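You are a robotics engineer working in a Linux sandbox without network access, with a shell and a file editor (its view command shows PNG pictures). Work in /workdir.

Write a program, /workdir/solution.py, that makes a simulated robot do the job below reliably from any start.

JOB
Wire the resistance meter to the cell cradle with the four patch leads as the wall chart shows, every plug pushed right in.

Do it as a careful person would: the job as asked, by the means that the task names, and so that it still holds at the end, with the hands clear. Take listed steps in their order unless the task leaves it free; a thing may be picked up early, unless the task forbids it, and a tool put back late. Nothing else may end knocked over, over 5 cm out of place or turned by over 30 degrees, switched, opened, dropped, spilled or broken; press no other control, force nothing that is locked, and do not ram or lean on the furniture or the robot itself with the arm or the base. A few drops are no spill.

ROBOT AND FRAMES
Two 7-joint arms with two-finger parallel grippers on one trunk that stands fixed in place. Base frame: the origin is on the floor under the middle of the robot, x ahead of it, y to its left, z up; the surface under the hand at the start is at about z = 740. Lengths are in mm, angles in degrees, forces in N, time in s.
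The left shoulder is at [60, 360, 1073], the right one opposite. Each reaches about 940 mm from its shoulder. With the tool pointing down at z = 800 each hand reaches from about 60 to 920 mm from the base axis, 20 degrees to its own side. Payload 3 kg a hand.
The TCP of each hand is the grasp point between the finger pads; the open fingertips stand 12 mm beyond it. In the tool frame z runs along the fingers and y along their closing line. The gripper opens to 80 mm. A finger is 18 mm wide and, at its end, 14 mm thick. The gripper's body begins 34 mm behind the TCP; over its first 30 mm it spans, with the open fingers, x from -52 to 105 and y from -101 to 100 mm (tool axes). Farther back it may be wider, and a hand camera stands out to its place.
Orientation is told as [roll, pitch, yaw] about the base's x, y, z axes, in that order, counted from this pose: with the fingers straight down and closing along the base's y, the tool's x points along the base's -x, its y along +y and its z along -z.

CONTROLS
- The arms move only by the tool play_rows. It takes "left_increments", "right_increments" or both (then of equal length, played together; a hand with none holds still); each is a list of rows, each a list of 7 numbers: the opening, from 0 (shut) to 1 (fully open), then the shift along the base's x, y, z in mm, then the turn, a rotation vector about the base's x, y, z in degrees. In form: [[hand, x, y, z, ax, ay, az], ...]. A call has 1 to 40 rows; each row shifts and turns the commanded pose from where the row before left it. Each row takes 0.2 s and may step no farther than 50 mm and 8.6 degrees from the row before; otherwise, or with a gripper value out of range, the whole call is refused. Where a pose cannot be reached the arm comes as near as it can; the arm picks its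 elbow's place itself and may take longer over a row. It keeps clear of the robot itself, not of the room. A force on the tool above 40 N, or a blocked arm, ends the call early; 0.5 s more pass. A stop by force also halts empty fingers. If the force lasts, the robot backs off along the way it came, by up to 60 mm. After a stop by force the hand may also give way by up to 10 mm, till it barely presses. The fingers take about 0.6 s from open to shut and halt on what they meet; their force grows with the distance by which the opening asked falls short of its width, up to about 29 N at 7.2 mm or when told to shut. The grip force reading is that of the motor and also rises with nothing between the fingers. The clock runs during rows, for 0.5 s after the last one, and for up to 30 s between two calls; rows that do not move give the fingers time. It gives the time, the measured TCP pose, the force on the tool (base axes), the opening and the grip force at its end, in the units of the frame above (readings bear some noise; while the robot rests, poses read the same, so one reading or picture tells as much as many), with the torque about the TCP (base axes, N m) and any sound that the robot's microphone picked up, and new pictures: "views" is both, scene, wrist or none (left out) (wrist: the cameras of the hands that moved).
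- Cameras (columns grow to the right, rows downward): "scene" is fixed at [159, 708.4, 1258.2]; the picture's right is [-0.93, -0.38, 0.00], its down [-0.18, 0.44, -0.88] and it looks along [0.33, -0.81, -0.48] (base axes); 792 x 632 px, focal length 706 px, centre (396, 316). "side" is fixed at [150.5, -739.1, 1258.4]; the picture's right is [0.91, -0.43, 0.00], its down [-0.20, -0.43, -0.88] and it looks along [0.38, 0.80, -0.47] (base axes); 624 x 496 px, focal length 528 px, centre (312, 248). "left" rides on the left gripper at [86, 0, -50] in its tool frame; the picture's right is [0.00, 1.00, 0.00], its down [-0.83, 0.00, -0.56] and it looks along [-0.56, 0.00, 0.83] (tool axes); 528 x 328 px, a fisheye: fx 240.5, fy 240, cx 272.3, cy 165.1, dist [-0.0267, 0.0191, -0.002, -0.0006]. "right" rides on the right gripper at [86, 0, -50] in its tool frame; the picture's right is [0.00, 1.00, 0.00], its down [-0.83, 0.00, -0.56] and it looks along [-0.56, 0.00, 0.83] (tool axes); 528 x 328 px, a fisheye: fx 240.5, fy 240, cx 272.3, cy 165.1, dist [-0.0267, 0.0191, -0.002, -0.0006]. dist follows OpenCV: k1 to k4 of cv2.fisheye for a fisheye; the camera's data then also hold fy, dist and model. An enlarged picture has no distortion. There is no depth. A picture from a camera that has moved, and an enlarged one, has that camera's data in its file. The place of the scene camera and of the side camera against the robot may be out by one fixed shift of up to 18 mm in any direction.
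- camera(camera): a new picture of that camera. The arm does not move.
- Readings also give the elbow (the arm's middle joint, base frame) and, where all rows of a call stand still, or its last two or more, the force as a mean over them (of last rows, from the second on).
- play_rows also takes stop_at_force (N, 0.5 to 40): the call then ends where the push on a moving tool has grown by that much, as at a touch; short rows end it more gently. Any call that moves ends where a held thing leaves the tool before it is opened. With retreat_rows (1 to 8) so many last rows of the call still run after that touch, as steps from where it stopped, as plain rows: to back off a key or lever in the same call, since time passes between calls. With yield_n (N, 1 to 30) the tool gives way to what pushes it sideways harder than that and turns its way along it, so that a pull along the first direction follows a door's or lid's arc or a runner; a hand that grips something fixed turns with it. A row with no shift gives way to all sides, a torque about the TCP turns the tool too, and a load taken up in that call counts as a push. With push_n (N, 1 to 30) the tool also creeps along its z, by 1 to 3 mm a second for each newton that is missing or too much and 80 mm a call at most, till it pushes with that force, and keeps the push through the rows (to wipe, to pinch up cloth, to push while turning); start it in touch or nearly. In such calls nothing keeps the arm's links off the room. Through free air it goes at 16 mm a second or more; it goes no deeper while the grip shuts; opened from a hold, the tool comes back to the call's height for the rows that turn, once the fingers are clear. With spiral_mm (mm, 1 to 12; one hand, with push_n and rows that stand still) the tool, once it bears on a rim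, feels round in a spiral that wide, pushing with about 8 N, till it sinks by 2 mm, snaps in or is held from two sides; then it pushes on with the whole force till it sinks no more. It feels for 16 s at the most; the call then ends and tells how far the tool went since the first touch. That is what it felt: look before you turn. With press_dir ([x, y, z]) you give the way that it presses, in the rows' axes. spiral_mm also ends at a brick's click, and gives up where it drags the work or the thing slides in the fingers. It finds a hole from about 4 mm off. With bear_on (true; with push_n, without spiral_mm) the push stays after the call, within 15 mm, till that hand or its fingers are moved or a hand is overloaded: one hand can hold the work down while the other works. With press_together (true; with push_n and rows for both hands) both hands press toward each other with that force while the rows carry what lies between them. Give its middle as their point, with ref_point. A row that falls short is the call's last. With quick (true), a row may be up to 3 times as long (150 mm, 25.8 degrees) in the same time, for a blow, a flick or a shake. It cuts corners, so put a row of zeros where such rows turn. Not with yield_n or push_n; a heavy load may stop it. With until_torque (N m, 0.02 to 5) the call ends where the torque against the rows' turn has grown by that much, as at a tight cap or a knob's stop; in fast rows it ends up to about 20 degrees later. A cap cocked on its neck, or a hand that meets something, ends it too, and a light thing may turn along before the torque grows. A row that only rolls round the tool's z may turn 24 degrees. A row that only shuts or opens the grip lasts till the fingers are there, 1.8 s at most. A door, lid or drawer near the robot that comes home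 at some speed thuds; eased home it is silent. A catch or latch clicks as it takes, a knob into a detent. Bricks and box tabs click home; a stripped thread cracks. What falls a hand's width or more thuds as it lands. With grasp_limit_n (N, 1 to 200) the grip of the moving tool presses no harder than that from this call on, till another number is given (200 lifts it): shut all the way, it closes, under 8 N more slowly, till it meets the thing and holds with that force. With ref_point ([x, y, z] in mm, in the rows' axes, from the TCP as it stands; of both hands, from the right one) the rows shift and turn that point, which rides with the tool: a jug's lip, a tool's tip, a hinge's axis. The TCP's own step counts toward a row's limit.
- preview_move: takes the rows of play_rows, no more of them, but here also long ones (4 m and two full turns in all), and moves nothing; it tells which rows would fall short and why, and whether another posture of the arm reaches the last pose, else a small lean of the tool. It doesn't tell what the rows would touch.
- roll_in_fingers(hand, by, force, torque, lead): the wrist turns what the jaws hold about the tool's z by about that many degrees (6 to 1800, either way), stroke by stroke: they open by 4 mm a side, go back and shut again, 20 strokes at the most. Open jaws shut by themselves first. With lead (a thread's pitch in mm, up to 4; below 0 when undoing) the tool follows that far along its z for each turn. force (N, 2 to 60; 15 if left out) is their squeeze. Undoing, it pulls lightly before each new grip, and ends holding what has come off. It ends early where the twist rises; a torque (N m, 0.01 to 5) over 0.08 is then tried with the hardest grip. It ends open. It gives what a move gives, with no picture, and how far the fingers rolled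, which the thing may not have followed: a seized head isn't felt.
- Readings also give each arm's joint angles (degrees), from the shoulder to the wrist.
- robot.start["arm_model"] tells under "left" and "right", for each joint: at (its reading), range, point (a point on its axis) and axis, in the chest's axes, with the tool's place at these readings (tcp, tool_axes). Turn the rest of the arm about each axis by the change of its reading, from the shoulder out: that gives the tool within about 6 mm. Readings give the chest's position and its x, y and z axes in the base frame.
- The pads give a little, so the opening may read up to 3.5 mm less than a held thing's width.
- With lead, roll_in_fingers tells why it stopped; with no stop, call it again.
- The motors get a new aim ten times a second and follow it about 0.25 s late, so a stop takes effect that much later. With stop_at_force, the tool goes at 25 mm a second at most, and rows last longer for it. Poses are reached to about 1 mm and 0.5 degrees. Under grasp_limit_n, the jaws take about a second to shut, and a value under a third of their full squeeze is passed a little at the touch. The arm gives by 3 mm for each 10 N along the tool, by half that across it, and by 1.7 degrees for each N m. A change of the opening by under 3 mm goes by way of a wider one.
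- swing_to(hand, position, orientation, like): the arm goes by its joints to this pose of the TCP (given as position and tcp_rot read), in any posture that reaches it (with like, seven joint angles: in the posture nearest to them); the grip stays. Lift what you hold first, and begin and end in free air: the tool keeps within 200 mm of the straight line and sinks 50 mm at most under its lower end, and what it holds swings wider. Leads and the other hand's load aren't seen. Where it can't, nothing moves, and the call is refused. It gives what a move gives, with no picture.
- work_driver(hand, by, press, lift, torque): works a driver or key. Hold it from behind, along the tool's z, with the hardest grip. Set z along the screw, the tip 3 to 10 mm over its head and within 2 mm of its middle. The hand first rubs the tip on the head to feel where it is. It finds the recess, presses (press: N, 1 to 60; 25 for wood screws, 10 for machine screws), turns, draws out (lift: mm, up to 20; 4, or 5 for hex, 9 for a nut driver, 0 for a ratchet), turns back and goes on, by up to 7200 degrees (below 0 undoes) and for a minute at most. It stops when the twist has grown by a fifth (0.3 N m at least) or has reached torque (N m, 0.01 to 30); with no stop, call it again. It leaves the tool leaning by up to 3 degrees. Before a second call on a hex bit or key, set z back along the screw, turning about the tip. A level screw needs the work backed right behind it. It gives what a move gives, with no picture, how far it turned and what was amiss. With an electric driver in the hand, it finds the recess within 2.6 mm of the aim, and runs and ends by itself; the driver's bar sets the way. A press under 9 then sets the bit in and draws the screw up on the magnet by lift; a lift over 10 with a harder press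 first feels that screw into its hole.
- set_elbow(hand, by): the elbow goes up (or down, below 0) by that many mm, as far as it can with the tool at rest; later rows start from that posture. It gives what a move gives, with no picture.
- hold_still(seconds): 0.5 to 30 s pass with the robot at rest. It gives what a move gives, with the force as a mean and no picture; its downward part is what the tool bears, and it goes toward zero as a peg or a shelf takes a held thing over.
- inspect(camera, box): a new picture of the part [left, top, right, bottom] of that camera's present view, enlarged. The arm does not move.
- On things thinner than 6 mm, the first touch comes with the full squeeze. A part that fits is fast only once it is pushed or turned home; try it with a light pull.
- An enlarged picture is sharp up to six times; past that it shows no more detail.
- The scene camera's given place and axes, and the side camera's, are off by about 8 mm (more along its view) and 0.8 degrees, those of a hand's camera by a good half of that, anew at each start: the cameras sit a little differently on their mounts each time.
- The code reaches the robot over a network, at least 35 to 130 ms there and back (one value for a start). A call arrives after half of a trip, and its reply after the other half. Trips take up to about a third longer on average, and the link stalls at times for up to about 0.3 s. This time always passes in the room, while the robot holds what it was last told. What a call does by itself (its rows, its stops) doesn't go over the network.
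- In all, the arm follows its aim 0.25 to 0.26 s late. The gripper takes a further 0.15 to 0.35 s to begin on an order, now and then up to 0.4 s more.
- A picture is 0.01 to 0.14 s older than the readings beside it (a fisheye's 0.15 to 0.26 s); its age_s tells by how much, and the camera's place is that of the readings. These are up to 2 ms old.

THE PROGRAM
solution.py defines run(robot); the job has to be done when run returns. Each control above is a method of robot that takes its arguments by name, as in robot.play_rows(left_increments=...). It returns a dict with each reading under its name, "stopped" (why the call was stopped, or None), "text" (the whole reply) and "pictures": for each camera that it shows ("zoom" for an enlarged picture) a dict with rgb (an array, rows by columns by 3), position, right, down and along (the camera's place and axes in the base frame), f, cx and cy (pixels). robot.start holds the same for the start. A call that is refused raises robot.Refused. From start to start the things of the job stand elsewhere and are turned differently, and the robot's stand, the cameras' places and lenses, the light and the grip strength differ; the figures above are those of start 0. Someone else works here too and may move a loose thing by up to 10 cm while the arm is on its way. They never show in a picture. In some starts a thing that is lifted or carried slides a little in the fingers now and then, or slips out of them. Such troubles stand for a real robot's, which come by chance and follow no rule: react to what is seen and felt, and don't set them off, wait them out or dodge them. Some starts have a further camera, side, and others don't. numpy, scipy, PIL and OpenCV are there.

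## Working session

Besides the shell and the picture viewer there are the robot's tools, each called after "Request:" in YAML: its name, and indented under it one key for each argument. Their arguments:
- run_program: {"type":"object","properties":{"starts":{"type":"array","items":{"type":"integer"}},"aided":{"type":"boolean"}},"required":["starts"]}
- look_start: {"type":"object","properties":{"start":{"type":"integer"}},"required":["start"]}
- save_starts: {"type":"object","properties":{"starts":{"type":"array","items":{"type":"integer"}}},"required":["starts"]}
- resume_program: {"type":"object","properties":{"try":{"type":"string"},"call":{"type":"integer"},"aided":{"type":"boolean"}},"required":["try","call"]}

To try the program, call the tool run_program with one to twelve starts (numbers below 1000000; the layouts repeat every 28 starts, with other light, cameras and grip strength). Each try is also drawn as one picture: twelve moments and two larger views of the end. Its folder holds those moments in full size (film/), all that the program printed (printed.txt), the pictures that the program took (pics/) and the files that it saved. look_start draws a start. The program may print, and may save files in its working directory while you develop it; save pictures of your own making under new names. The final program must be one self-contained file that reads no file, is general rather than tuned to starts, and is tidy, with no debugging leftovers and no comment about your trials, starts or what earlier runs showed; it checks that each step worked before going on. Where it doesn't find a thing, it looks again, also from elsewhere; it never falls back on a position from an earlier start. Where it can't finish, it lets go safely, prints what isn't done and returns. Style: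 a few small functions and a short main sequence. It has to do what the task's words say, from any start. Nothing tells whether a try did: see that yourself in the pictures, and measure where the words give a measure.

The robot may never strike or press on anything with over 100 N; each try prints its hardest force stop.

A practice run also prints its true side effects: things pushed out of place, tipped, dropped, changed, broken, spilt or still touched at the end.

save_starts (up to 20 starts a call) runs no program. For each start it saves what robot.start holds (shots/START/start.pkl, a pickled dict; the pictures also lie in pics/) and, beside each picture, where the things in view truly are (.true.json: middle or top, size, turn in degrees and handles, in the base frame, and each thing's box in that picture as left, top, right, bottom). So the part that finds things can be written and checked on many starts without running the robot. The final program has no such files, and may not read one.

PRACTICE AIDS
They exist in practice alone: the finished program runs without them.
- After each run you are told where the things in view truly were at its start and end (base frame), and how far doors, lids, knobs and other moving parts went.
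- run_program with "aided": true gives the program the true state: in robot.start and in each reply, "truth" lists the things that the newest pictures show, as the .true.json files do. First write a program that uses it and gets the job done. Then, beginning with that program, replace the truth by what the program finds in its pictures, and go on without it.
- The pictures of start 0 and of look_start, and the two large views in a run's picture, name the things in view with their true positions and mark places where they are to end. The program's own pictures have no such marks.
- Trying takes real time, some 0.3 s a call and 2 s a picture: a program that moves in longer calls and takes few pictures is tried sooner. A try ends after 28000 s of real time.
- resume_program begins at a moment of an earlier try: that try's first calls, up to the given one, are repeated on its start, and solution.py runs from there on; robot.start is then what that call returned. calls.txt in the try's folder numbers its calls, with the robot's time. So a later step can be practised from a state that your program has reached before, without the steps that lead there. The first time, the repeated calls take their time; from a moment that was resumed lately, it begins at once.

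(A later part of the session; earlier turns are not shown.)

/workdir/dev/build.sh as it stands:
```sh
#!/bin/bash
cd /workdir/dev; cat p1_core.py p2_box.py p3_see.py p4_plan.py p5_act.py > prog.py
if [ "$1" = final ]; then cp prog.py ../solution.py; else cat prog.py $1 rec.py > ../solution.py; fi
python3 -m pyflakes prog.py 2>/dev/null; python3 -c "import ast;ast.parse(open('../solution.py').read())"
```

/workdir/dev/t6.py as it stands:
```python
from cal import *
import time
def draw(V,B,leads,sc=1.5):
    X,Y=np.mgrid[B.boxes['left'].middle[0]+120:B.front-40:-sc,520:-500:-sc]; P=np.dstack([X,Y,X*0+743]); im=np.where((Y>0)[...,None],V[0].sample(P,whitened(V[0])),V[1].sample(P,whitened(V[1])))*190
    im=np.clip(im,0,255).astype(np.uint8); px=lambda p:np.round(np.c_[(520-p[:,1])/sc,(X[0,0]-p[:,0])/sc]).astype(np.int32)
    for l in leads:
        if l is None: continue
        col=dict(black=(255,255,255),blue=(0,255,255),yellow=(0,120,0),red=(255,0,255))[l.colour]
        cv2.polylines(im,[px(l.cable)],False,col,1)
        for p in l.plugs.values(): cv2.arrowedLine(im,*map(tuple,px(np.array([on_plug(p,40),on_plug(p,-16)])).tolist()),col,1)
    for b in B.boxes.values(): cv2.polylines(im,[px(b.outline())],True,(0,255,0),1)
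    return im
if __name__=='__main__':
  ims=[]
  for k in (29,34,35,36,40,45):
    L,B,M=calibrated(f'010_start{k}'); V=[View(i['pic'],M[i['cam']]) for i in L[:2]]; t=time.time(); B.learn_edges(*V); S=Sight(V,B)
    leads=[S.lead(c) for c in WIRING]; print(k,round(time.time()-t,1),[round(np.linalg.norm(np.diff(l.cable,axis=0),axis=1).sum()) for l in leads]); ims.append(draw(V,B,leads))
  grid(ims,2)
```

```bash
cd /workdir/dev && cat p5_act.py rec.py
```

```text
# ------------------------------------------------------------------ acting

WIDE_BOX, FACE_BOX, HOVER_BOX = (112, 10, 432, 230), (132, 0, 412, 170), (182, 100, 362, 280)
SURVEY_POSES = ((405, 200, 1000, 0, 20), (420, 290, 1030, 20, 24), (430, 150, 1060, 0, 26))
FACE_POSES = ((-135, 0, 845, 0, 34), (-105, -90, 830, 35, 45), (-110, 50, 830, -25, 25),
              (-110, 54, 797, 0, 34), (-110, -54, 797, 0, 34))
HELD_HEIGHT = SOCKET_HEIGHT + 9.7  # of the TCP, when the plug in the fingers is level with the sockets


class Job:
    """The two arms at the bench."""

    def __init__(self, robot):
        self.bench = Bench()
        self.arms = {hand: Arm(robot, hand) for hand in SIDE}
        self.calibrated, self.doubted, self.failed = False, set(), []

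    def travel(self, arm, goal, step=40, **options):
        """Go to a pose over whatever is in the way, and come down on it with care."""
        way, goal = route(arm.aim, goal, self.bench), off_shoulder(goal)
        reached = arm.move(*way, step=step, **options)
        if reached and way[-1][2] > goal[2] + 1:
            reached = arm.move(goal, stop_at_force=8)
        if not reached:
            raise Trouble(f"the {arm.name} hand did not get to {np.round(goal[:3])}")

    def work_with(self, hand):
        """Move the other arm well off to its own side, and give this one."""
        other = self.arms[OTHER[hand]]
        goal = np.array([470, 470 * other.side, 930, 60 * other.side, 20], float)
        if np.linalg.norm(other.aim - goal) > 10:
            arm_way = route(other.aim, goal, self.bench)
            other.move(*arm_way, rest=0)
        return self.arms[hand]

    def look_down(self, arm, attempt=0):
        """A hand's view of its half of the table."""
        goal = np.multiply(SURVEY_POSES[attempt % len(SURVEY_POSES)], [1, arm.side, 1, arm.side, 1])
        arm.opening = 80
        if np.linalg.norm(arm.aim - goal) > 10:
            known = all(box.middle is not None for box in self.bench.boxes.values())
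            arm.move(*(route(arm.aim, goal, self.bench) if known else [goal]))

    def overview(self, attempt=0):
        for arm in sorted(self.arms.values(), key=lambda arm: arm.side * arm.aim[1]):
            self.look_down(arm, attempt)
        return [arm.look(WIDE_BOX) for arm in self.arms.values()]

    def spot_boxes(self):
        """Place both boxes roughly; gives the views of the table."""
        meter, cradle = self.bench.boxes.values()
        for attempt in range(3):
            views = self.overview(attempt)
            if any(spot_cradle(view, cradle) for view in views[::-1]):
                break
        else:
            raise Trouble("the cell cradle is not to be seen")
        left = self.arms["left"]
        for leftward in (250, 150, 350):
            left.move([max(cradle.middle[0] - 130, 345), cradle.middle[1] + leftward, 900, 0, LEAN])
            if spot_meter(left.look(FACE_BOX), meter):
                return views
        raise Trouble("the meter is not to be seen")

    def sight_sockets(self, hand, wanted):
        """Look at a box's open sockets from several sides, till that many views have shown them."""
        arm, box, sightings = self.work_with(hand), self.bench.boxes[hand], []
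        for inward, aside, height, turn, lean in 2 * FACE_POSES:
            pose = np.r_[box.at(inward, arm.side * aside, height), box.heading + arm.side * turn, lean]
            arm.move(*route(arm.aim, pose, self.bench), rest=3)
            view = arm.look(FACE_BOX)
            pixels = find_sockets(view, box, self.bench.open_sockets(hand))
            sightings += [] if pixels is None else [(view, pixels)]
            if len(sightings) == wanted:
                return sightings
        raise Trouble(f"the sockets of the {box.name} are not to be made out")

    def find_boxes(self):
        """Find both boxes, calibrating the hand cameras on their sockets the first time."""
        if not self.calibrated:
            views = self.spot_boxes()
            for hand, box in self.bench.boxes.items():
                if fit_mount(self.arms[hand], box, self.sight_sockets(hand, 5)) > 1.5:
                    raise Trouble(f"the {box.name} moved while it was looked at")
            self.bench.learn_edges(*(View(view.picture, arm.mount) for view, arm in zip(views, self.arms.values())))
            self.calibrated = True
        elif self.doubted:
            self.spot_boxes()
            for hand in SIDE:
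                if len(self.bench.open_sockets(hand)):
                    self.sight_sockets(hand, 2)
            self.doubted = set()

    def touch_face(self, arm, box, leftward, height):
        """Set the shut fingertips against a box's face."""
        arm.opening = 0
        self.travel(arm, np.r_[box.at(-40, leftward, height), box.heading, LEAN])
        if arm.move(box.at(-6, leftward, height), step=2, stop_at_force=3):
            self.doubted.add(box.name)
            raise Trouble(f"the {box.name} is not where it was")

    def back_cradle(self):
        """Slide the cradle back to the rail that the meter stands against, so that it cannot give way."""
        meter, cradle = self.bench.boxes.values()
        inward = towards(meter.heading)
        if (meter.middle - cradle.at(0, [90, -90])).dot(inward).max() < 4:
            return
        arm = self.work_with("right")
        self.touch_face(arm, cradle, 0, TABLE + 42)
        for _ in range(12):
            before = arm.pose[:3]
            arm.press(inward, 20, rest=8)
            if (arm.pose[:3] - before) @ inward < 0.7:
                break
        cradle.middle = cradle.middle + ((arm.pose[:3] - cradle.middle) @ inward + 14.5) * inward
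        cradle.heading = meter.heading
        arm.shift(-45 * inward, step=15)
        self.sight_sockets("right", 1)

    def take(self, hold):
        """Look closely at the place of a hold, go down on it and close the fingers."""
        arm, pose = self.work_with(hold.hand), hold.pose
        self.failed.append(pose)
        arm.opening = 60
        self.travel(arm, above(pose, 55))
        if hold.plug is not None:
            near = [plug for plug in Sight([arm.look(HOVER_BOX)], self.bench).plugs(hold.colour)
                    if np.linalg.norm(plug[:2] - hold.plug[:2]) < 10 and abs(wrap(plug[2] - hold.plug[2])) < 15]
            if not near:
                raise Trouble(f"the {hold.colour} plug is not where it was")
            back = (hold.plug[:2] - pose[:2]) @ towards(hold.plug[2])[:2]
            pose = np.r_[on_plug(near[0], back)[:2], pose[2], pose[3] + wrap(near[0][2] - hold.plug[2]), pose[4]]
        arm.opening = OPENING
        if arm.settle(above(pose, 15)):
            arm.shift([0, 0, pose[2] - arm.pose[2]], step=2.5, stop_at_force=5)
        if arm.pose[2] > pose[2] + 2.5:
            raise Trouble(f"the fingers were stopped above the {hold.colour} lead")
        if not hold.reading[0] < arm.grip(0) < hold.reading[1]:
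            raise Trouble(f"the fingers closed to {arm.read('finger_gap')} mm on the {hold.colour} lead")
        self.failed.pop()
        arm.taken_at = pose
        return arm

    def carry(self, arm, hold, goal):
        """Lift what the hand holds and take it slowly to a pose; ends if the lead catches."""
        arm.move(off_shoulder(above(arm.aim, max(TABLE + 60 - arm.aim[2], 0))), stop_at_force=6, rest=0)
        self.travel(arm, goal, stop_at_force=6, rest=3)
        if arm.read("finger_gap") < hold.reading[0]:
            arm.taken_at = None
            raise Trouble(f"the {hold.colour} lead slipped out of the fingers")

    def put_down(self, arm, pose):
        arm.move(above(pose, 15), stop_at_force=6, rest=0)
        arm.move(above(pose, 1), step=3, stop_at_force=4)
        arm.grip(OPENING)
        arm.taken_at = None
        arm.shift([0, 0, 50], step=20, rest=0)

    def lay_down(self, arm, hold, way):
        """Lift a lead till its plug hangs clear and lay it out; let go only with that plug on the table."""
        for _ in range(3):
            self.carry(arm, hold, way[0])
            arm.move(*(off_shoulder(pose) for pose in way[:-1]), above(way[-1], 30), step=15)
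            if hold.length < CABLE_LENGTH:
                break
            watcher = self.arms[OTHER[arm.name]]
            self.look_down(watcher)
            plugs = Sight([watcher.look(WIDE_BOX)], self.bench).plugs(hold.colour)
            if any(np.linalg.norm(plug[:2] - arm.aim[:2]) > 100 for plug in plugs):
                break
            self.work_with(arm.name)
        self.put_down(arm, way[-1])

    def shift_plug(self, hold, way):
        self.lay_down(self.take(hold), hold, way)

    def unhook(self, box, hold, way):
        """Tip a box back against its rail, and draw the cable out from behind its front feet."""
        arm = self.take(hold)
        helper, inward = self.arms[OTHER[hold.hand]], towards(box.heading)
        self.touch_face(helper, box, helper.side * 45, box.top - 18)
        try:
            helper.press(inward, 20, rest=6, bear_on=True)
            helper.press(inward, 20, change=12 * UP, bear_on=True)
            self.probe()
            outward = np.array([0, 25 * arm.side, 0, 0, 0])
            out = np.r_[box.middle[0] - 185, arm.aim[1:]]
            arm.move(above(arm.aim, 10) + outward / 2, off_shoulder(above(out, 45) + outward), stop_at_force=7)
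            self.probe()
        finally:
            helper.press(inward, 20, change=-12 * UP)
            helper.shift(-50 * inward, step=5)
        self.work_with(arm.name)
        self.lay_down(arm, hold, way)

    def probe(self):
        self.arms["left"].robot.camera(camera="scene")

    def push_home(self, arm, box, socket, **options):
        """Push the held plug in; true if it went right in."""
        inward = towards(box.heading)
        arm.press(inward, 16, **options)
        snapped, short = "snap" in arm.reply["text"], (socket - arm.pose[:3]) @ inward - GRIP_BACK
        print("push", box.name, snapped, round(short, 1))
        return snapped or short < 2.5

    def withdraw(self, arm, box):
        arm.shift(-2 * towards(box.heading), rest=0)
        arm.grip(OPENING)
        arm.taken_at = None
        arm.shift(-25 * towards(box.heading) + 40 * UP, step=20, rest=0)

    def plug_in(self, hold):
        box, place = self.bench.boxes[hold.hand], self.bench.socket(hold.hand, hold.colour)
        arm, inward = self.take(hold), towards(box.heading)
        self.carry(arm, hold, np.r_[box.at(-110, place, HELD_HEIGHT + 22), box.heading, LEAN])
        view = arm.look(FACE_BOX)
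        pixel = find_socket(view, box, place, 7)
        if pixel is None:
            self.doubted.add(box.name)
            raise Trouble(f"the {box.name} is not where it was")
        socket = view.on_level(pixel, SOCKET_HEIGHT)
        ready = np.r_[(socket - (GRIP_BACK + PIN_LENGTH + 8) * inward)[:2], HELD_HEIGHT, box.heading, LEAN]
        arm.move(np.r_[ready[:3] - 25 * inward + 12 * UP], stop_at_force=6, rest=0)
        if not (arm.settle(ready) and self.push_home(arm, box, socket, spiral_mm=7)):
            arm.shift(-50 * inward, step=5)
            raise Trouble(f"the {hold.colour} plug does not go into the {box.name}")
        self.withdraw(arm, box)
        self.bench.plugged.add((hold.hand, hold.colour))

    def take_plugged(self, hand, colour, out):
        """Take hold of a plug that sticks in its socket."""
        arm, box = self.work_with(hand), self.bench.boxes[hand]
        pose = np.r_[box.at(-GRIP_BACK - out, self.bench.socket(hand, colour), HELD_HEIGHT), box.heading, LEAN]
        arm.opening = OPENING
        self.travel(arm, above(pose, 40) - np.r_[25 * towards(box.heading), 0, 0])
        if not (arm.settle(pose) and THICK[0] < arm.grip(0) < THICK[1]):
            raise Trouble(f"the fingers missed the {colour} plug in the {box.name}")
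        return arm, box

    def press_again(self, hand, colour, out):
        arm, box = self.take_plugged(hand, colour, out)
        self.push_home(arm, box, box.at(0, self.bench.socket(hand, colour)), rest=15)
        self.withdraw(arm, box)

    def unplug(self, hand, colour):
        """Take a plug out again and lay it down, so that the whole lead can be lifted."""
        arm, box = self.take_plugged(hand, colour, 0)
        self.bench.plugged.remove((hand, colour))
        arm.shift(-40 * towards(box.heading), step=5)
        arm.taken_at = grasp_pose(box.at(-150, 130 * arm.side), box.heading + 50 * arm.side, LEAN, 3)
        self.let_go()

    def let_go(self):
        """Lay back whatever a hand still holds, and lift the hands clear."""
        for arm in self.arms.values():
            if arm.taken_at is not None:
                arm.move(*route(arm.aim, above(arm.taken_at, 45), self.bench), stop_at_force=10)
                self.put_down(arm, arm.taken_at)
            elif arm.aim[2] < HELD_HEIGHT + 15:
                arm.grip(max(arm.opening, OPENING))
                arm.shift([0, 0, 50], step=20)

    def survey(self):
        """The leads as they lie now, and the plugs that are not right in; looks again if a plug is not seen."""
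        for attempt in range(3):
            sight = Sight(self.overview(attempt), self.bench)
            cradle = copy(self.bench.boxes["right"])
            if spot_cradle(sight.views[1], cradle):
                moved = np.linalg.norm(cradle.middle - self.bench.boxes["right"].middle)
                print("cell", round(moved, 1))
                if moved > 14:
                    self.doubted.add(cradle.name)
                    raise Trouble("the cradle has been moved")
            outs = {plug: sight.sticks_out(*plug) for plug in self.bench.plugged}
            print("outs", outs)
            leads = [sight.lead(colour) for colour in WIRING]
            if None not in outs.values() and all(len(lead.plugs) == len(lead.ends) for lead in leads):
                break
        gone = {plug for plug, out in outs.items() if out is None}
        if gone:
            self.bench.plugged -= gone
            raise Trouble("a plug has come out")
        return leads, [(*plug, out) for plug, out in outs.items() if out > 4]

    def work(self):
        """Look, and do the next thing that is needed; true if nothing is."""
        self.find_boxes()
        self.back_cradle()
        leads, proud = self.survey()
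        if proud:
            self.press_again(*proud[0])
        elif any(lead.ends for lead in leads):
            step, *arguments = next(next_steps(self.bench, leads, self.failed), [None])
            if step is None:
                self.failed.clear()
                raise Trouble("no lead can be taken")
            getattr(self, step)(*arguments)
        else:
            return True
        return False


def run(robot):
    job = Job(robot)
    for _ in range(36):
        try:
            if job.work():
                return
        except (Trouble, robot.Refused) as trouble:
            print(trouble)
            job.let_go()
    for arm in job.arms.values():
        job.look_down(arm)
    print("Not done:", [(job.bench.boxes[hand].name, colour) for hand in SIDE for colour in WIRING
                        if (hand, colour) not in job.bench.plugged])


# ---- development recorder (not part of the final program)
import pickle as _pk, time as _tm, builtins as _bi
_LOG=open('log.txt','w')
def say(*a): _bi.print(*a,file=_LOG,flush=True)
def print(*a): say('>>',*a)
class Rec:
    def __init__(s,robot):
        s._r=robot; s.start=robot.start; s.Refused=robot.Refused; s.items=[]; s.n=0; s.last=robot.start; s.tag=''; s.truth=robot.start.get('truth'); s.job=None
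    def __getattr__(s,name):
        f=getattr(s._r,name)
        def call(**k):
            import sys
            fr=sys._getframe(1); st=[]
            while fr and fr.f_code.co_name!='run': st.append(fr.f_code.co_name); fr=fr.f_back
            st='<'.join([x for x in st if x not in('move','shift','look','call','<lambda>','<listcomp>','<genexpr>','work','wrapped','press','settle')][:3])
            r=f(**k); s.n+=1
            if 'left_position' in r: s.last=r
            if r.get('truth'): s.truth=r['truth']
            if r.get('pictures'):
                s.items.append(dict(n=s.n,tag=s.tag,st=st,cam=k.get('camera'),box=k.get('box'),pic=list(r['pictures'].values())[0],truth=r.get('truth'),state=state(s.job),last={a:b for a,b in s.last.items() if a not in('pictures','truth','text','arm_model')}))
                say(f'#{s.n} pic {k.get("camera")} {st}')
            elif 'left_position' in r:
                for h in('left','right'):
                    if h+'_increments' in k or k.get('hand')==h or name=='hold_still':
                        ro=r[h+'_tcp_rot']; hd=[x for x in r['text'].split('\n') if 'heard' in x]
                        say(f"#{s.n} t{r['t']:.0f} {h[0]} {r[h+'_position']} h{(ro[2]+360)%360-180:.0f} l{ro[1]:.0f} F{np.round(r.get(h+'_mean force',r[h+'_wrist_force'])).astype(int).tolist()} g{r[h+'_finger_gap']} q{np.round(r[h+'_joint angles']).astype(int).tolist()} {st}".replace(', ',','),hd or '',('STOP '+r['stopped'][:50]) if r['stopped'] else '')
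            elif name=='preview_move' and 'every row' not in r['text']: say(f'#{s.n} preview',r['text'][:200])
            return r
        return call
    def save(s): _pk.dump(s.items,open('log.pkl','wb'))
def state(j):
    if j is None: return None
    b=j.bench
    return dict(mounts={h:a.mount.copy() for h,a in j.arms.items()},boxes={h:(None if x.middle is None else x.middle.copy(),x.heading) for h,x in b.boxes.items()},edges=(b.front,b.left,b.right),plugged=set(b.plugged))
def _fmt(x):
    if isinstance(x,np.ndarray): return str(np.round(x).astype(int).tolist())
    if isinstance(x,Hold): return f'hold({x.colour},{x.hand},{_fmt(x.pose)},s={x.length:.0f})'
    if isinstance(x,Planner): return x.lead.colour
    if isinstance(x,(Arm,Box)): return x.name
    if isinstance(x,list): return _fmt(x[0])+'..'+_fmt(x[-1])
    return str(x)
def _trace(name):
    f=getattr(Job,name)
    def wrapped(self,*a,**k):
        self.robot.job=self; say(f'== #{self.robot.n}',name,*map(_fmt,a)); return f(self,*a,**k)
    setattr(Job,name,wrapped)
for _n in('spot_boxes','touch_face','plug_in','shift_plug','unhook','let_go','unplug','press_again'):
    if hasattr(Job,_n): _trace(_n)
_run=run
def run(robot):
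    r=Rec(robot)
    try: _run(r)
    except BaseException:
        import traceback; say(traceback.format_exc()); raise
    finally: r.save()
```

```bash
cd /workdir/dev && ./build.sh && cat data.py sv.py t8.py && ls ../runs
```

```text
import pickle,glob,numpy as np,cv2
def log(name): return pickle.load(open(glob.glob(f'/workdir/runs/{name}/log.pkl')[0],'rb'))
def grid(ims,cols,out='/tmp/m1.png',scale=1,rgb=True):
    H=max(i.shape[0] for i in ims);W=max(i.shape[1] for i in ims); rows=-(-len(ims)//cols); M=np.zeros((H*rows,W*cols,3),np.uint8)
    for k,i in enumerate(ims):
        if i.ndim==2: i=np.dstack([i]*3)
        r,c=divmod(k,cols); M[r*H:r*H+i.shape[0],c*W:c*W+i.shape[1]]=np.clip(i,0,255)
    if scale!=1: M=cv2.resize(M,None,fx=scale,fy=scale,interpolation=cv2.INTER_AREA)
    cv2.imwrite(out,M[...,::-1] if rgb else M)
# top views of all surveys of a run: sv.py run [first last]
from t6 import *
import sys
def bench_of(st):
    B=Bench()
    for h,(m,hd) in st['boxes'].items(): B.boxes[h].middle,B.boxes[h].heading=m,hd
    B.front,B.left,B.right=st['edges']; B.plugged=set(st['plugged']); return B
def surveys(name):
    L=log(name); S=[i for i in L if i['st'].startswith('overview<survey')]
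    for a,b in zip(S[::2],S[1::2]):
        st=b['state']; yield b['n'],[View(i['pic'],st['mounts'][i['cam']]) for i in(a,b)],bench_of(st),b
if __name__=='__main__':
    ims=[]; lo,hi=(int(sys.argv[2]),int(sys.argv[3])) if len(sys.argv)>2 else (0,1e9)
    for n,V,B,_ in surveys(sys.argv[1]):
        if lo<=n<=hi:
            im=draw(V,B,[],2.4); cv2.putText(im,str(n),(3,14),0,.5,(0,255,0),1); ims.append(im)
    grid(ims,3)
from sv import *
exec(open('p4_plan.py').read())
def fmt(step):
    o=[]
    for x in step:
        if isinstance(x,Hold): o.append(f'hold({x.colour},{x.hand},{np.round(x.pose).astype(int).tolist()},s={x.length:.0f})')
        elif isinstance(x,list): o.append(f'{np.round(x[0]).astype(int).tolist()}..{np.round(x[-1]).astype(int).tolist()}')
        elif isinstance(x,Box): o.append(x.name)
        else: o.append(str(x))
    return ' '.join(o)
if __name__=='__main__':
  for n,V,B,i in surveys(sys.argv[1]):
    if len(sys.argv)>2 and str(n) not in sys.argv[2:]: continue
    t=time.time(); S=Sight(V,B); leads=[S.lead(c) for c in WIRING]
    print(n,{k[0][0]+k[1]:S.sticks_out(*k) for k in B.plugged},fmt(next(next_steps(B,leads,[]),['none'])),round(time.time()-t,1))
002_start8
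003_start0
004_start0
005_start0
006_start0
007_start14
007_start17
008_start17
008_start8
009_start0
010_start29
010_start34
010_start35
010_start36
010_start40
010_start45
011_start0
011_start2
012_start2
013_start2
014_start17
014_start36
014_start45
014_start73
014_start8
015_start2
016_start0
017_start0
```

Request:
run_program:
  starts: [0,2,5,8]
  aided: true

```text
start 0: the program crashed; ended at 0 s after 0 calls; force stops 0; side effects: none; picture: runs/018_start0/film.png
truly, at the start (base frame, mm): red patch lead middle [390.0, 22.0, 742.0]; red banana plug middle [343.0, 276.0, 746.0], turned 10.0 degrees; red banana plug middle [433.0, -234.0, 746.0], turned 10.0 degrees; yellow patch lead middle [340.0, -73.0, 742.0]; yellow banana plug middle [325.0, 185.0, 746.0], turned 3.0 degrees; yellow banana plug middle [351.0, -332.0, 746.0], turned 3.0 degrees; blue patch lead middle [477.0, 42.0, 744.0]; blue banana plug middle [466.0, 298.0, 746.0], turned 2.0 degrees; blue banana plug middle [470.0, -216.0, 746.0], turned -1.0 degrees; black patch lead middle [456.0, -55.0, 742.0]; black banana plug middle [458.0, 199.0, 746.0], turned -3.0 degrees; black banana plug middle [440.0, -311.0, 746.0], turned -8.0 degrees; resistance meter middle [585.0, 70.0, 797.0], turned -90.0 degrees; cell cradle middle [585.0, -180.0, 795.0], turned -90.0 degrees; blue relay middle [563.0, -443.0, 773.0], turned -90.0 degrees; blue relay middle [513.0, -443.0, 773.0], turned -90.0 degrees
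truly, at the end (base frame, mm): red patch lead middle [390.0, 22.0, 742.0]; red banana plug middle [343.0, 276.0, 746.0], turned 10.0 degrees; red banana plug middle [433.0, -234.0, 746.0], turned 10.0 degrees; yellow patch lead middle [340.0, -73.0, 742.0]; yellow banana plug middle [325.0, 185.0, 746.0], turned 3.0 degrees; yellow banana plug middle [351.0, -332.0, 746.0], turned 3.0 degrees; blue patch lead middle [477.0, 42.0, 744.0]; blue banana plug middle [466.0, 298.0, 746.0], turned 2.0 degrees; blue banana plug middle [470.0, -216.0, 746.0], turned -1.0 degrees; black patch lead middle [456.0, -55.0, 742.0]; black banana plug middle [458.0, 199.0, 746.0], turned -3.0 degrees; black banana plug middle [440.0, -311.0, 746.0], turned -8.0 degrees; resistance meter middle [585.0, 70.0, 797.0], turned -90.0 degrees; cell cradle middle [585.0, -180.0, 795.0], turned -90.0 degrees; blue relay middle [563.0, -443.0, 773.0], turned -90.0 degrees; blue relay middle [513.0, -443.0, 773.0], turned -90.0 degrees
Traceback (most recent call last):
  File "solution.py", line 1164, in run
    try: _run(r)
         ~~~~^^^
  File "solution.py", line 1102, in run
    if job.work():
       ~~~~~~~~^^
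  File "solution.py", line 1082, in work
    self.find_boxes()
    ~~~~~~~~~~~~~~~^^
  File "solution.py", line 875, in find_boxes
    views = self.spot_boxes()
  File "solution.py", line 1157, in wrapped
    self.robot.job=self; say(f'== #{self.robot.n}',name,*map(_fmt,a)); return f(self,*a,**k)
    ^^^^^^^^^^
AttributeError: 'Job' object has no attribute 'robot'

start 2: the program crashed; ended at 0 s after 0 calls; force stops 0; side effects: none; picture: runs/018_start2/film.png
truly, at the start (base frame, mm): red patch lead middle [354.0, 74.0, 742.0]; red banana plug middle [304.0, 327.0, 746.0], turned -1.0 degrees; red banana plug middle [380.0, -178.0, 746.0], turned -14.0 degrees; yellow patch lead middle [294.0, -15.0, 742.0]; yellow banana plug middle [296.0, 243.0, 746.0], turned 0.0 degrees; yellow banana plug middle [289.0, -275.0, 746.0], turned -1.0 degrees; blue patch lead middle [431.0, -47.0, 742.0]; blue banana plug middle [443.0, 212.0, 746.0], turned -3.0 degrees; blue banana plug middle [415.0, -306.0, 746.0], turned -3.0 degrees; black patch lead middle [335.0, 63.0, 744.0]; black banana plug middle [378.0, 316.0, 746.0], turned -5.0 degrees; black banana plug middle [265.0, -186.0, 746.0], turned 163.0 degrees; cell cradle middle [516.0, -117.0, 795.0], turned -90.0 degrees; resistance meter middle [535.0, 120.0, 797.0], turned -90.0 degrees; blue relay middle [513.0, -393.0, 773.0], turned -90.0 degrees; blue relay middle [463.0, -393.0, 773.0], turned -90.0 degrees
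truly, at the end (base frame, mm): red patch lead middle [354.0, 74.0, 742.0]; red banana plug middle [304.0, 327.0, 746.0], turned -1.0 degrees; red banana plug middle [380.0, -178.0, 746.0], turned -14.0 degrees; yellow patch lead middle [294.0, -15.0, 742.0]; yellow banana plug middle [296.0, 243.0, 746.0], turned 0.0 degrees; yellow banana plug middle [289.0, -275.0, 746.0], turned -1.0 degrees; blue patch lead middle [431.0, -47.0, 742.0]; blue banana plug middle [443.0, 212.0, 746.0], turned -3.0 degrees; blue banana plug middle [415.0, -306.0, 746.0], turned -3.0 degrees; black patch lead middle [335.0, 63.0, 744.0]; black banana plug middle [378.0, 316.0, 746.0], turned -5.0 degrees; black banana plug middle [265.0, -186.0, 746.0], turned 163.0 degrees; cell cradle middle [516.0, -117.0, 795.0], turned -90.0 degrees; resistance meter middle [535.0, 120.0, 797.0], turned -90.0 degrees; blue relay middle [513.0, -393.0, 773.0], turned -90.0 degrees; blue relay middle [463.0, -393.0, 773.0], turned -90.0 degrees
Traceback (most recent call last):
  File "solution.py", line 1164, in run
    try: _run(r)
         ~~~~^^^
  File "solution.py", line 1102, in run
    if job.work():
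       ~~~~~~~~^^
  File "solution.py", line 1082, in work
    self.find_boxes()
    ~~~~~~~~~~~~~~~^^
  File "solution.py", line 875, in find_boxes
    views = self.spot_boxes()
  File "solution.py", line 1157, in wrapped
    self.robot.job=self; say(f'== #{self.robot.n}',name,*map(_fmt,a)); return f(self,*a,**k)
    ^^^^^^^^^^
AttributeError: 'Job' object has no attribute 'robot'

start 5: the program crashed; ended at 0 s after 0 calls; force stops 0; side effects: none; picture: runs/018_start5/film.png
truly, at the start (base frame, mm): red patch lead middle [463.0, 16.0, 742.0]; red banana plug middle [470.0, 275.0, 746.0], turned -2.0 degrees; red banana plug middle [453.0, -243.0, 746.0], turned -2.0 degrees; yellow patch lead middle [341.0, 56.0, 743.0]; yellow banana plug middle [381.0, 306.0, 746.0], turned -1.0 degrees; yellow banana plug middle [283.0, -194.0, 746.0], turned -12.0 degrees; blue patch lead middle [357.0, -19.0, 742.0]; blue banana plug middle [298.0, 233.0, 746.0], turned 12.0 degrees; blue banana plug middle [412.0, -272.0, 746.0], turned 13.0 degrees; black patch lead middle [420.0, -88.0, 742.0]; black banana plug middle [409.0, 170.0, 746.0], turned 2.0 degrees; black banana plug middle [427.0, -347.0, 746.0], turned 2.0 degrees; cell cradle middle [535.0, -180.0, 795.0], turned -90.0 degrees; blue relay middle [463.0, -443.0, 773.0], turned -90.0 degrees; blue relay middle [513.0, -443.0, 773.0], turned -90.0 degrees; resistance meter middle [535.0, 70.0, 797.0], turned -90.0 degrees
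truly, at the end (base frame, mm): red patch lead middle [463.0, 16.0, 742.0]; red banana plug middle [470.0, 275.0, 746.0], turned -2.0 degrees; red banana plug middle [453.0, -243.0, 746.0], turned -2.0 degrees; yellow patch lead middle [341.0, 56.0, 743.0]; yellow banana plug middle [381.0, 306.0, 746.0], turned -1.0 degrees; yellow banana plug middle [283.0, -194.0, 746.0], turned -12.0 degrees; blue patch lead middle [357.0, -19.0, 742.0]; blue banana plug middle [298.0, 233.0, 746.0], turned 12.0 degrees; blue banana plug middle [412.0, -272.0, 746.0], turned 13.0 degrees; black patch lead middle [420.0, -88.0, 742.0]; black banana plug middle [409.0, 170.0, 746.0], turned 2.0 degrees; black banana plug middle [427.0, -347.0, 746.0], turned 2.0 degrees; cell cradle middle [535.0, -180.0, 795.0], turned -90.0 degrees; blue relay middle [463.0, -443.0, 773.0], turned -90.0 degrees; blue relay middle [513.0, -443.0, 773.0], turned -90.0 degrees; resistance meter middle [535.0, 70.0, 797.0], turned -90.0 degrees
Traceback (most recent call last):
  File "solution.py", line 1164, in run
    try: _run(r)
         ~~~~^^^
  File "solution.py", line 1102, in run
    if job.work():
       ~~~~~~~~^^
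  File "solution.py", line 1082, in work
    self.find_boxes()
    ~~~~~~~~~~~~~~~^^
  File "solution.py", line 875, in find_boxes
    views = self.spot_boxes()
  File "solution.py", line 1157, in wrapped
    self.robot.job=self; say(f'== #{self.robot.n}',name,*map(_fmt,a)); return f(self,*a,**k)
    ^^^^^^^^^^
AttributeError: 'Job' object has no attribute 'robot'

start 8: the program crashed; ended at 0 s after 0 calls; force stops 0; side effects: none; picture: runs/018_start8/film.png
truly, at the start (base frame, mm): red patch lead middle [400.0, 70.0, 742.0]; red banana plug middle [416.0, 328.0, 746.0], turned -4.0 degrees; red banana plug middle [380.0, -189.0, 746.0], turned -4.0 degrees; yellow patch lead middle [281.0, 56.0, 742.0]; yellow banana plug middle [283.0, 314.0, 746.0], turned -1.0 degrees; yellow banana plug middle [275.0, -204.0, 746.0], turned -1.0 degrees; blue patch lead middle [467.0, -24.0, 742.0]; blue banana plug middle [433.0, 232.0, 746.0], turned 7.0 degrees; blue banana plug middle [496.0, -281.0, 746.0], turned 14.0 degrees; black patch lead middle [349.0, -38.0, 742.0]; black banana plug middle [342.0, 220.0, 746.0], turned 1.0 degrees; black banana plug middle [352.0, -297.0, 746.0], turned 1.0 degrees; cell cradle middle [502.0, -118.0, 795.0], turned -81.0 degrees; resistance meter middle [535.0, 120.0, 797.0], turned -90.0 degrees; blue relay middle [513.0, -393.0, 773.0], turned -90.0 degrees; blue relay middle [463.0, -393.0, 773.0], turned -90.0 degrees
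truly, at the end (base frame, mm): red patch lead middle [400.0, 70.0, 742.0]; red banana plug middle [416.0, 328.0, 746.0], turned -4.0 degrees; red banana plug middle [380.0, -189.0, 746.0], turned -4.0 degrees; yellow patch lead middle [281.0, 56.0, 742.0]; yellow banana plug middle [283.0, 314.0, 746.0], turned -1.0 degrees; yellow banana plug middle [275.0, -204.0, 746.0], turned -1.0 degrees; blue patch lead middle [467.0, -24.0, 742.0]; blue banana plug middle [433.0, 232.0, 746.0], turned 7.0 degrees; blue banana plug middle [496.0, -281.0, 746.0], turned 14.0 degrees; black patch lead middle [349.0, -38.0, 742.0]; black banana plug middle [342.0, 220.0, 746.0], turned 1.0 degrees; black banana plug middle [352.0, -297.0, 746.0], turned 1.0 degrees; cell cradle middle [502.0, -118.0, 795.0], turned -81.0 degrees; resistance meter middle [535.0, 120.0, 797.0], turned -90.0 degrees; blue relay middle [513.0, -393.0, 773.0], turned -90.0 degrees; blue relay middle [463.0, -393.0, 773.0], turned -90.0 degrees
Traceback (most recent call last):
  File "solution.py", line 1164, in run
    try: _run(r)
         ~~~~^^^
  File "solution.py", line 1102, in run
    if job.work():
       ~~~~~~~~^^
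  File "solution.py", line 1082, in work
    self.find_boxes()
    ~~~~~~~~~~~~~~~^^
  File "solution.py", line 875, in find_boxes
    views = self.spot_boxes()
  File "solution.py", line 1157, in wrapped
    self.robot.job=self; say(f'== #{self.robot.n}',name,*map(_fmt,a)); return f(self,*a,**k)
    ^^^^^^^^^^
AttributeError: 'Job' object has no attribute 'robot'
```

```bash
cd /workdir/dev && sed -i "s/self.robot.job=self; say(f'== #{self.robot.n}'/R=self.arms['left'].robot; R.job=self; say(f'== #{R.n}'/" rec.py && ./build.sh && wc -l prog.py
```

```text
1110 prog.py
```

Request:
run_program:
  starts: [0,2,5,8]
  aided: true

```text
start 0: the program ran to its end; ended at 1080 s after 435 calls; force stops 0; side effects: none; picture: runs/019_start0/film.png
truly, at the start (base frame, mm): red patch lead middle [390.0, 22.0, 742.0]; red banana plug middle [343.0, 276.0, 746.0], turned 10.0 degrees; red banana plug middle [433.0, -234.0, 746.0], turned 10.0 degrees; yellow patch lead middle [340.0, -73.0, 742.0]; yellow banana plug middle [325.0, 185.0, 746.0], turned 3.0 degrees; yellow banana plug middle [351.0, -332.0, 746.0], turned 3.0 degrees; blue patch lead middle [477.0, 42.0, 744.0]; blue banana plug middle [466.0, 298.0, 746.0], turned 2.0 degrees; blue banana plug middle [470.0, -216.0, 746.0], turned -1.0 degrees; black patch lead middle [456.0, -55.0, 742.0]; black banana plug middle [458.0, 199.0, 746.0], turned -3.0 degrees; black banana plug middle [440.0, -311.0, 746.0], turned -8.0 degrees; resistance meter middle [585.0, 70.0, 797.0], turned -90.0 degrees; cell cradle middle [585.0, -180.0, 795.0], turned -90.0 degrees; blue relay middle [563.0, -443.0, 773.0], turned -90.0 degrees; blue relay middle [513.0, -443.0, 773.0], turned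 -90.0 degrees
truly, at the end (base frame, mm): red patch lead middle [429.0, -44.0, 762.0]; red banana plug middle [524.0, 124.0, 785.0], turned 90.0 degrees; red banana plug middle [524.0, -234.0, 785.0], turned 90.0 degrees; yellow patch lead middle [405.0, -55.0, 760.0]; yellow banana plug middle [524.0, 88.0, 785.0], turned -90.0 degrees; yellow banana plug middle [524.0, -198.0, 785.0], turned 89.0 degrees; blue patch lead middle [426.0, -27.0, 764.0]; blue banana plug middle [524.0, 52.0, 785.0], turned -90.0 degrees; blue banana plug middle [524.0, -162.0, 785.0], turned 90.0 degrees; black patch lead middle [393.0, -29.0, 766.0]; black banana plug middle [524.0, 16.0, 785.0], turned -91.0 degrees; black banana plug middle [524.0, -126.0, 785.0], turned -90.0 degrees; cell cradle middle [585.0, -180.0, 795.0], turned -90.0 degrees; resistance meter middle [585.0, 70.0, 797.0], turned -90.0 degrees; orange blade fuse middle [433.0, -443.0, 765.0], turned -90.0 degrees; red blade fuse middle [470.0, -443.0, 765.0], turned -90.0 degrees

start 2: the program ran to its end; ended at 1766 s after 700 calls; force stops 0; side effects: none; picture: runs/019_start2/film.png
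truly, at the start (base frame, mm): red patch lead middle [354.0, 74.0, 742.0]; red banana plug middle [304.0, 327.0, 746.0], turned -1.0 degrees; red banana plug middle [380.0, -178.0, 746.0], turned -14.0 degrees; yellow patch lead middle [294.0, -15.0, 742.0]; yellow banana plug middle [296.0, 243.0, 746.0], turned 0.0 degrees; yellow banana plug middle [289.0, -275.0, 746.0], turned -1.0 degrees; blue patch lead middle [431.0, -47.0, 742.0]; blue banana plug middle [443.0, 212.0, 746.0], turned -3.0 degrees; blue banana plug middle [415.0, -306.0, 746.0], turned -3.0 degrees; black patch lead middle [335.0, 63.0, 744.0]; black banana plug middle [378.0, 316.0, 746.0], turned -5.0 degrees; black banana plug middle [265.0, -186.0, 746.0], turned 163.0 degrees; cell cradle middle [516.0, -117.0, 795.0], turned -90.0 degrees; resistance meter middle [535.0, 120.0, 797.0], turned -90.0 degrees; blue relay middle [513.0, -393.0, 773.0], turned -90.0 degrees; blue relay middle [463.0, -393.0, 773.0], turned -90.0 degrees
truly, at the end (base frame, mm): red patch lead middle [382.0, -4.0, 758.0]; red banana plug middle [474.0, 174.0, 785.0], turned -89.0 degrees; red banana plug middle [474.0, -171.0, 785.0], turned -91.0 degrees; yellow patch lead middle [357.0, -14.0, 759.0]; yellow banana plug middle [474.0, 138.0, 785.0], turned -89.0 degrees; yellow banana plug middle [474.0, -135.0, 785.0], turned 92.0 degrees; blue patch lead middle [376.0, 4.0, 751.0]; blue banana plug middle [453.0, 215.0, 746.0], turned -21.0 degrees; blue banana plug middle [474.0, -99.0, 785.0], turned -86.0 degrees; black patch lead middle [401.0, -35.0, 769.0]; black banana plug middle [474.0, 66.0, 785.0], turned -90.0 degrees; black banana plug middle [474.0, -63.0, 785.0], turned 90.0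 degrees; resistance meter middle [535.0, 120.0, 797.0], turned -90.0 degrees; cell cradle middle [536.0, -117.0, 795.0], turned -90.0 degrees; red blade fuse middle [420.0, -393.0, 765.0], turned -90.0 degrees; blue relay middle [463.0, -393.0, 773.0], turned -90.0 degrees

start 5: the program ran to its end; ended at 974 s after 427 calls; force stops 1, the hardest at 40 N; side effects: none; picture: runs/019_start5/film.png
truly, at the start (base frame, mm): red patch lead middle [463.0, 16.0, 742.0]; red banana plug middle [470.0, 275.0, 746.0], turned -2.0 degrees; red banana plug middle [453.0, -243.0, 746.0], turned -2.0 degrees; yellow patch lead middle [341.0, 56.0, 743.0]; yellow banana plug middle [381.0, 306.0, 746.0], turned -1.0 degrees; yellow banana plug middle [283.0, -194.0, 746.0], turned -12.0 degrees; blue patch lead middle [357.0, -19.0, 742.0]; blue banana plug middle [298.0, 233.0, 746.0], turned 12.0 degrees; blue banana plug middle [412.0, -272.0, 746.0], turned 13.0 degrees; black patch lead middle [420.0, -88.0, 742.0]; black banana plug middle [409.0, 170.0, 746.0], turned 2.0 degrees; black banana plug middle [427.0, -347.0, 746.0], turned 2.0 degrees; cell cradle middle [535.0, -180.0, 795.0], turned -90.0 degrees; blue relay middle [463.0, -443.0, 773.0], turned -90.0 degrees; blue relay middle [513.0, -443.0, 773.0], turned -90.0 degrees; resistance meter middle [535.0, 70.0, 797.0], turned -90.0 degrees
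truly, at the end (base frame, mm): red patch lead middle [414.0, -44.0, 772.0]; red banana plug middle [474.0, 124.0, 785.0], turned 90.0 degrees; red banana plug middle [475.0, -234.0, 785.0], turned 91.0 degrees; yellow patch lead middle [411.0, -18.0, 761.0]; yellow banana plug middle [474.0, 88.0, 785.0], turned -91.0 degrees; yellow banana plug middle [475.0, -198.0, 785.0], turned 89.0 degrees; blue patch lead middle [372.0, -96.0, 767.0]; blue banana plug middle [474.0, 52.0, 785.0], turned -88.0 degrees; blue banana plug middle [474.0, -162.0, 785.0], turned 90.0 degrees; black patch lead middle [422.0, -8.0, 764.0]; black banana plug middle [474.0, 16.0, 785.0], turned 90.0 degrees; black banana plug middle [474.0, -126.0, 785.0], turned -89.0 degrees; cell cradle middle [536.0, -180.0, 795.0], turned -90.0 degrees; resistance meter middle [535.0, 70.0, 797.0], turned -90.0 degrees; red blade fuse middle [420.0, -443.0, 765.0], turned -90.0 degrees; blue relay middle [463.0, -443.0, 773.0], turned -90.0 degrees

start 8: the program ran to its end; ended at 1489 s after 905 calls; force stops 2, the hardest at 40 N; side effects: none; picture: runs/019_start8/film.png
truly, at the start (base frame, mm): red patch lead middle [400.0, 70.0, 742.0]; red banana plug middle [416.0, 328.0, 746.0], turned -4.0 degrees; red banana plug middle [380.0, -189.0, 746.0], turned -4.0 degrees; yellow patch lead middle [281.0, 56.0, 742.0]; yellow banana plug middle [283.0, 314.0, 746.0], turned -1.0 degrees; yellow banana plug middle [275.0, -204.0, 746.0], turned -1.0 degrees; blue patch lead middle [467.0, -24.0, 742.0]; blue banana plug middle [433.0, 232.0, 746.0], turned 7.0 degrees; blue banana plug middle [496.0, -281.0, 746.0], turned 14.0 degrees; black patch lead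 middle [349.0, -38.0, 742.0]; black banana plug middle [342.0, 220.0, 746.0], turned 1.0 degrees; black banana plug middle [352.0, -297.0, 746.0], turned 1.0 degrees; cell cradle middle [502.0, -118.0, 795.0], turned -81.0 degrees; resistance meter middle [535.0, 120.0, 797.0], turned -90.0 degrees; blue relay middle [513.0, -393.0, 773.0], turned -90.0 degrees; blue relay middle [463.0, -393.0, 773.0], turned -90.0 degrees
truly, at the end (base frame, mm): red patch lead middle [400.0, 70.0, 742.0]; red banana plug middle [416.0, 328.0, 746.0], turned -4.0 degrees; red banana plug middle [380.0, -189.0, 746.0], turned -5.0 degrees; yellow patch lead middle [281.0, 56.0, 742.0]; yellow banana plug middle [283.0, 314.0, 746.0], turned -1.0 degrees; yellow banana plug middle [275.0, -204.0, 746.0], turned -1.0 degrees; blue patch lead middle [449.0, -83.0, 744.0]; blue banana plug middle [459.0, 130.0, 746.0], turned -165.0 degrees; blue banana plug middle [291.0, -186.0, 750.0], turned 149.0 degrees; black patch lead middle [350.0, -38.0, 743.0]; black banana plug middle [342.0, 220.0, 746.0], turned 1.0 degrees; black banana plug middle [352.0, -298.0, 746.0], turned 1.0 degrees; resistance meter middle [535.0, 120.0, 797.0], turned -90.0 degrees; cell cradle middle [513.0, -98.0, 795.0], turned -105.0 degrees; red blade fuse middle [420.0, -393.0, 765.0], turned -90.0 degrees; orange blade fuse middle [383.0, -393.0, 765.0], turned -90.0 degrees
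```

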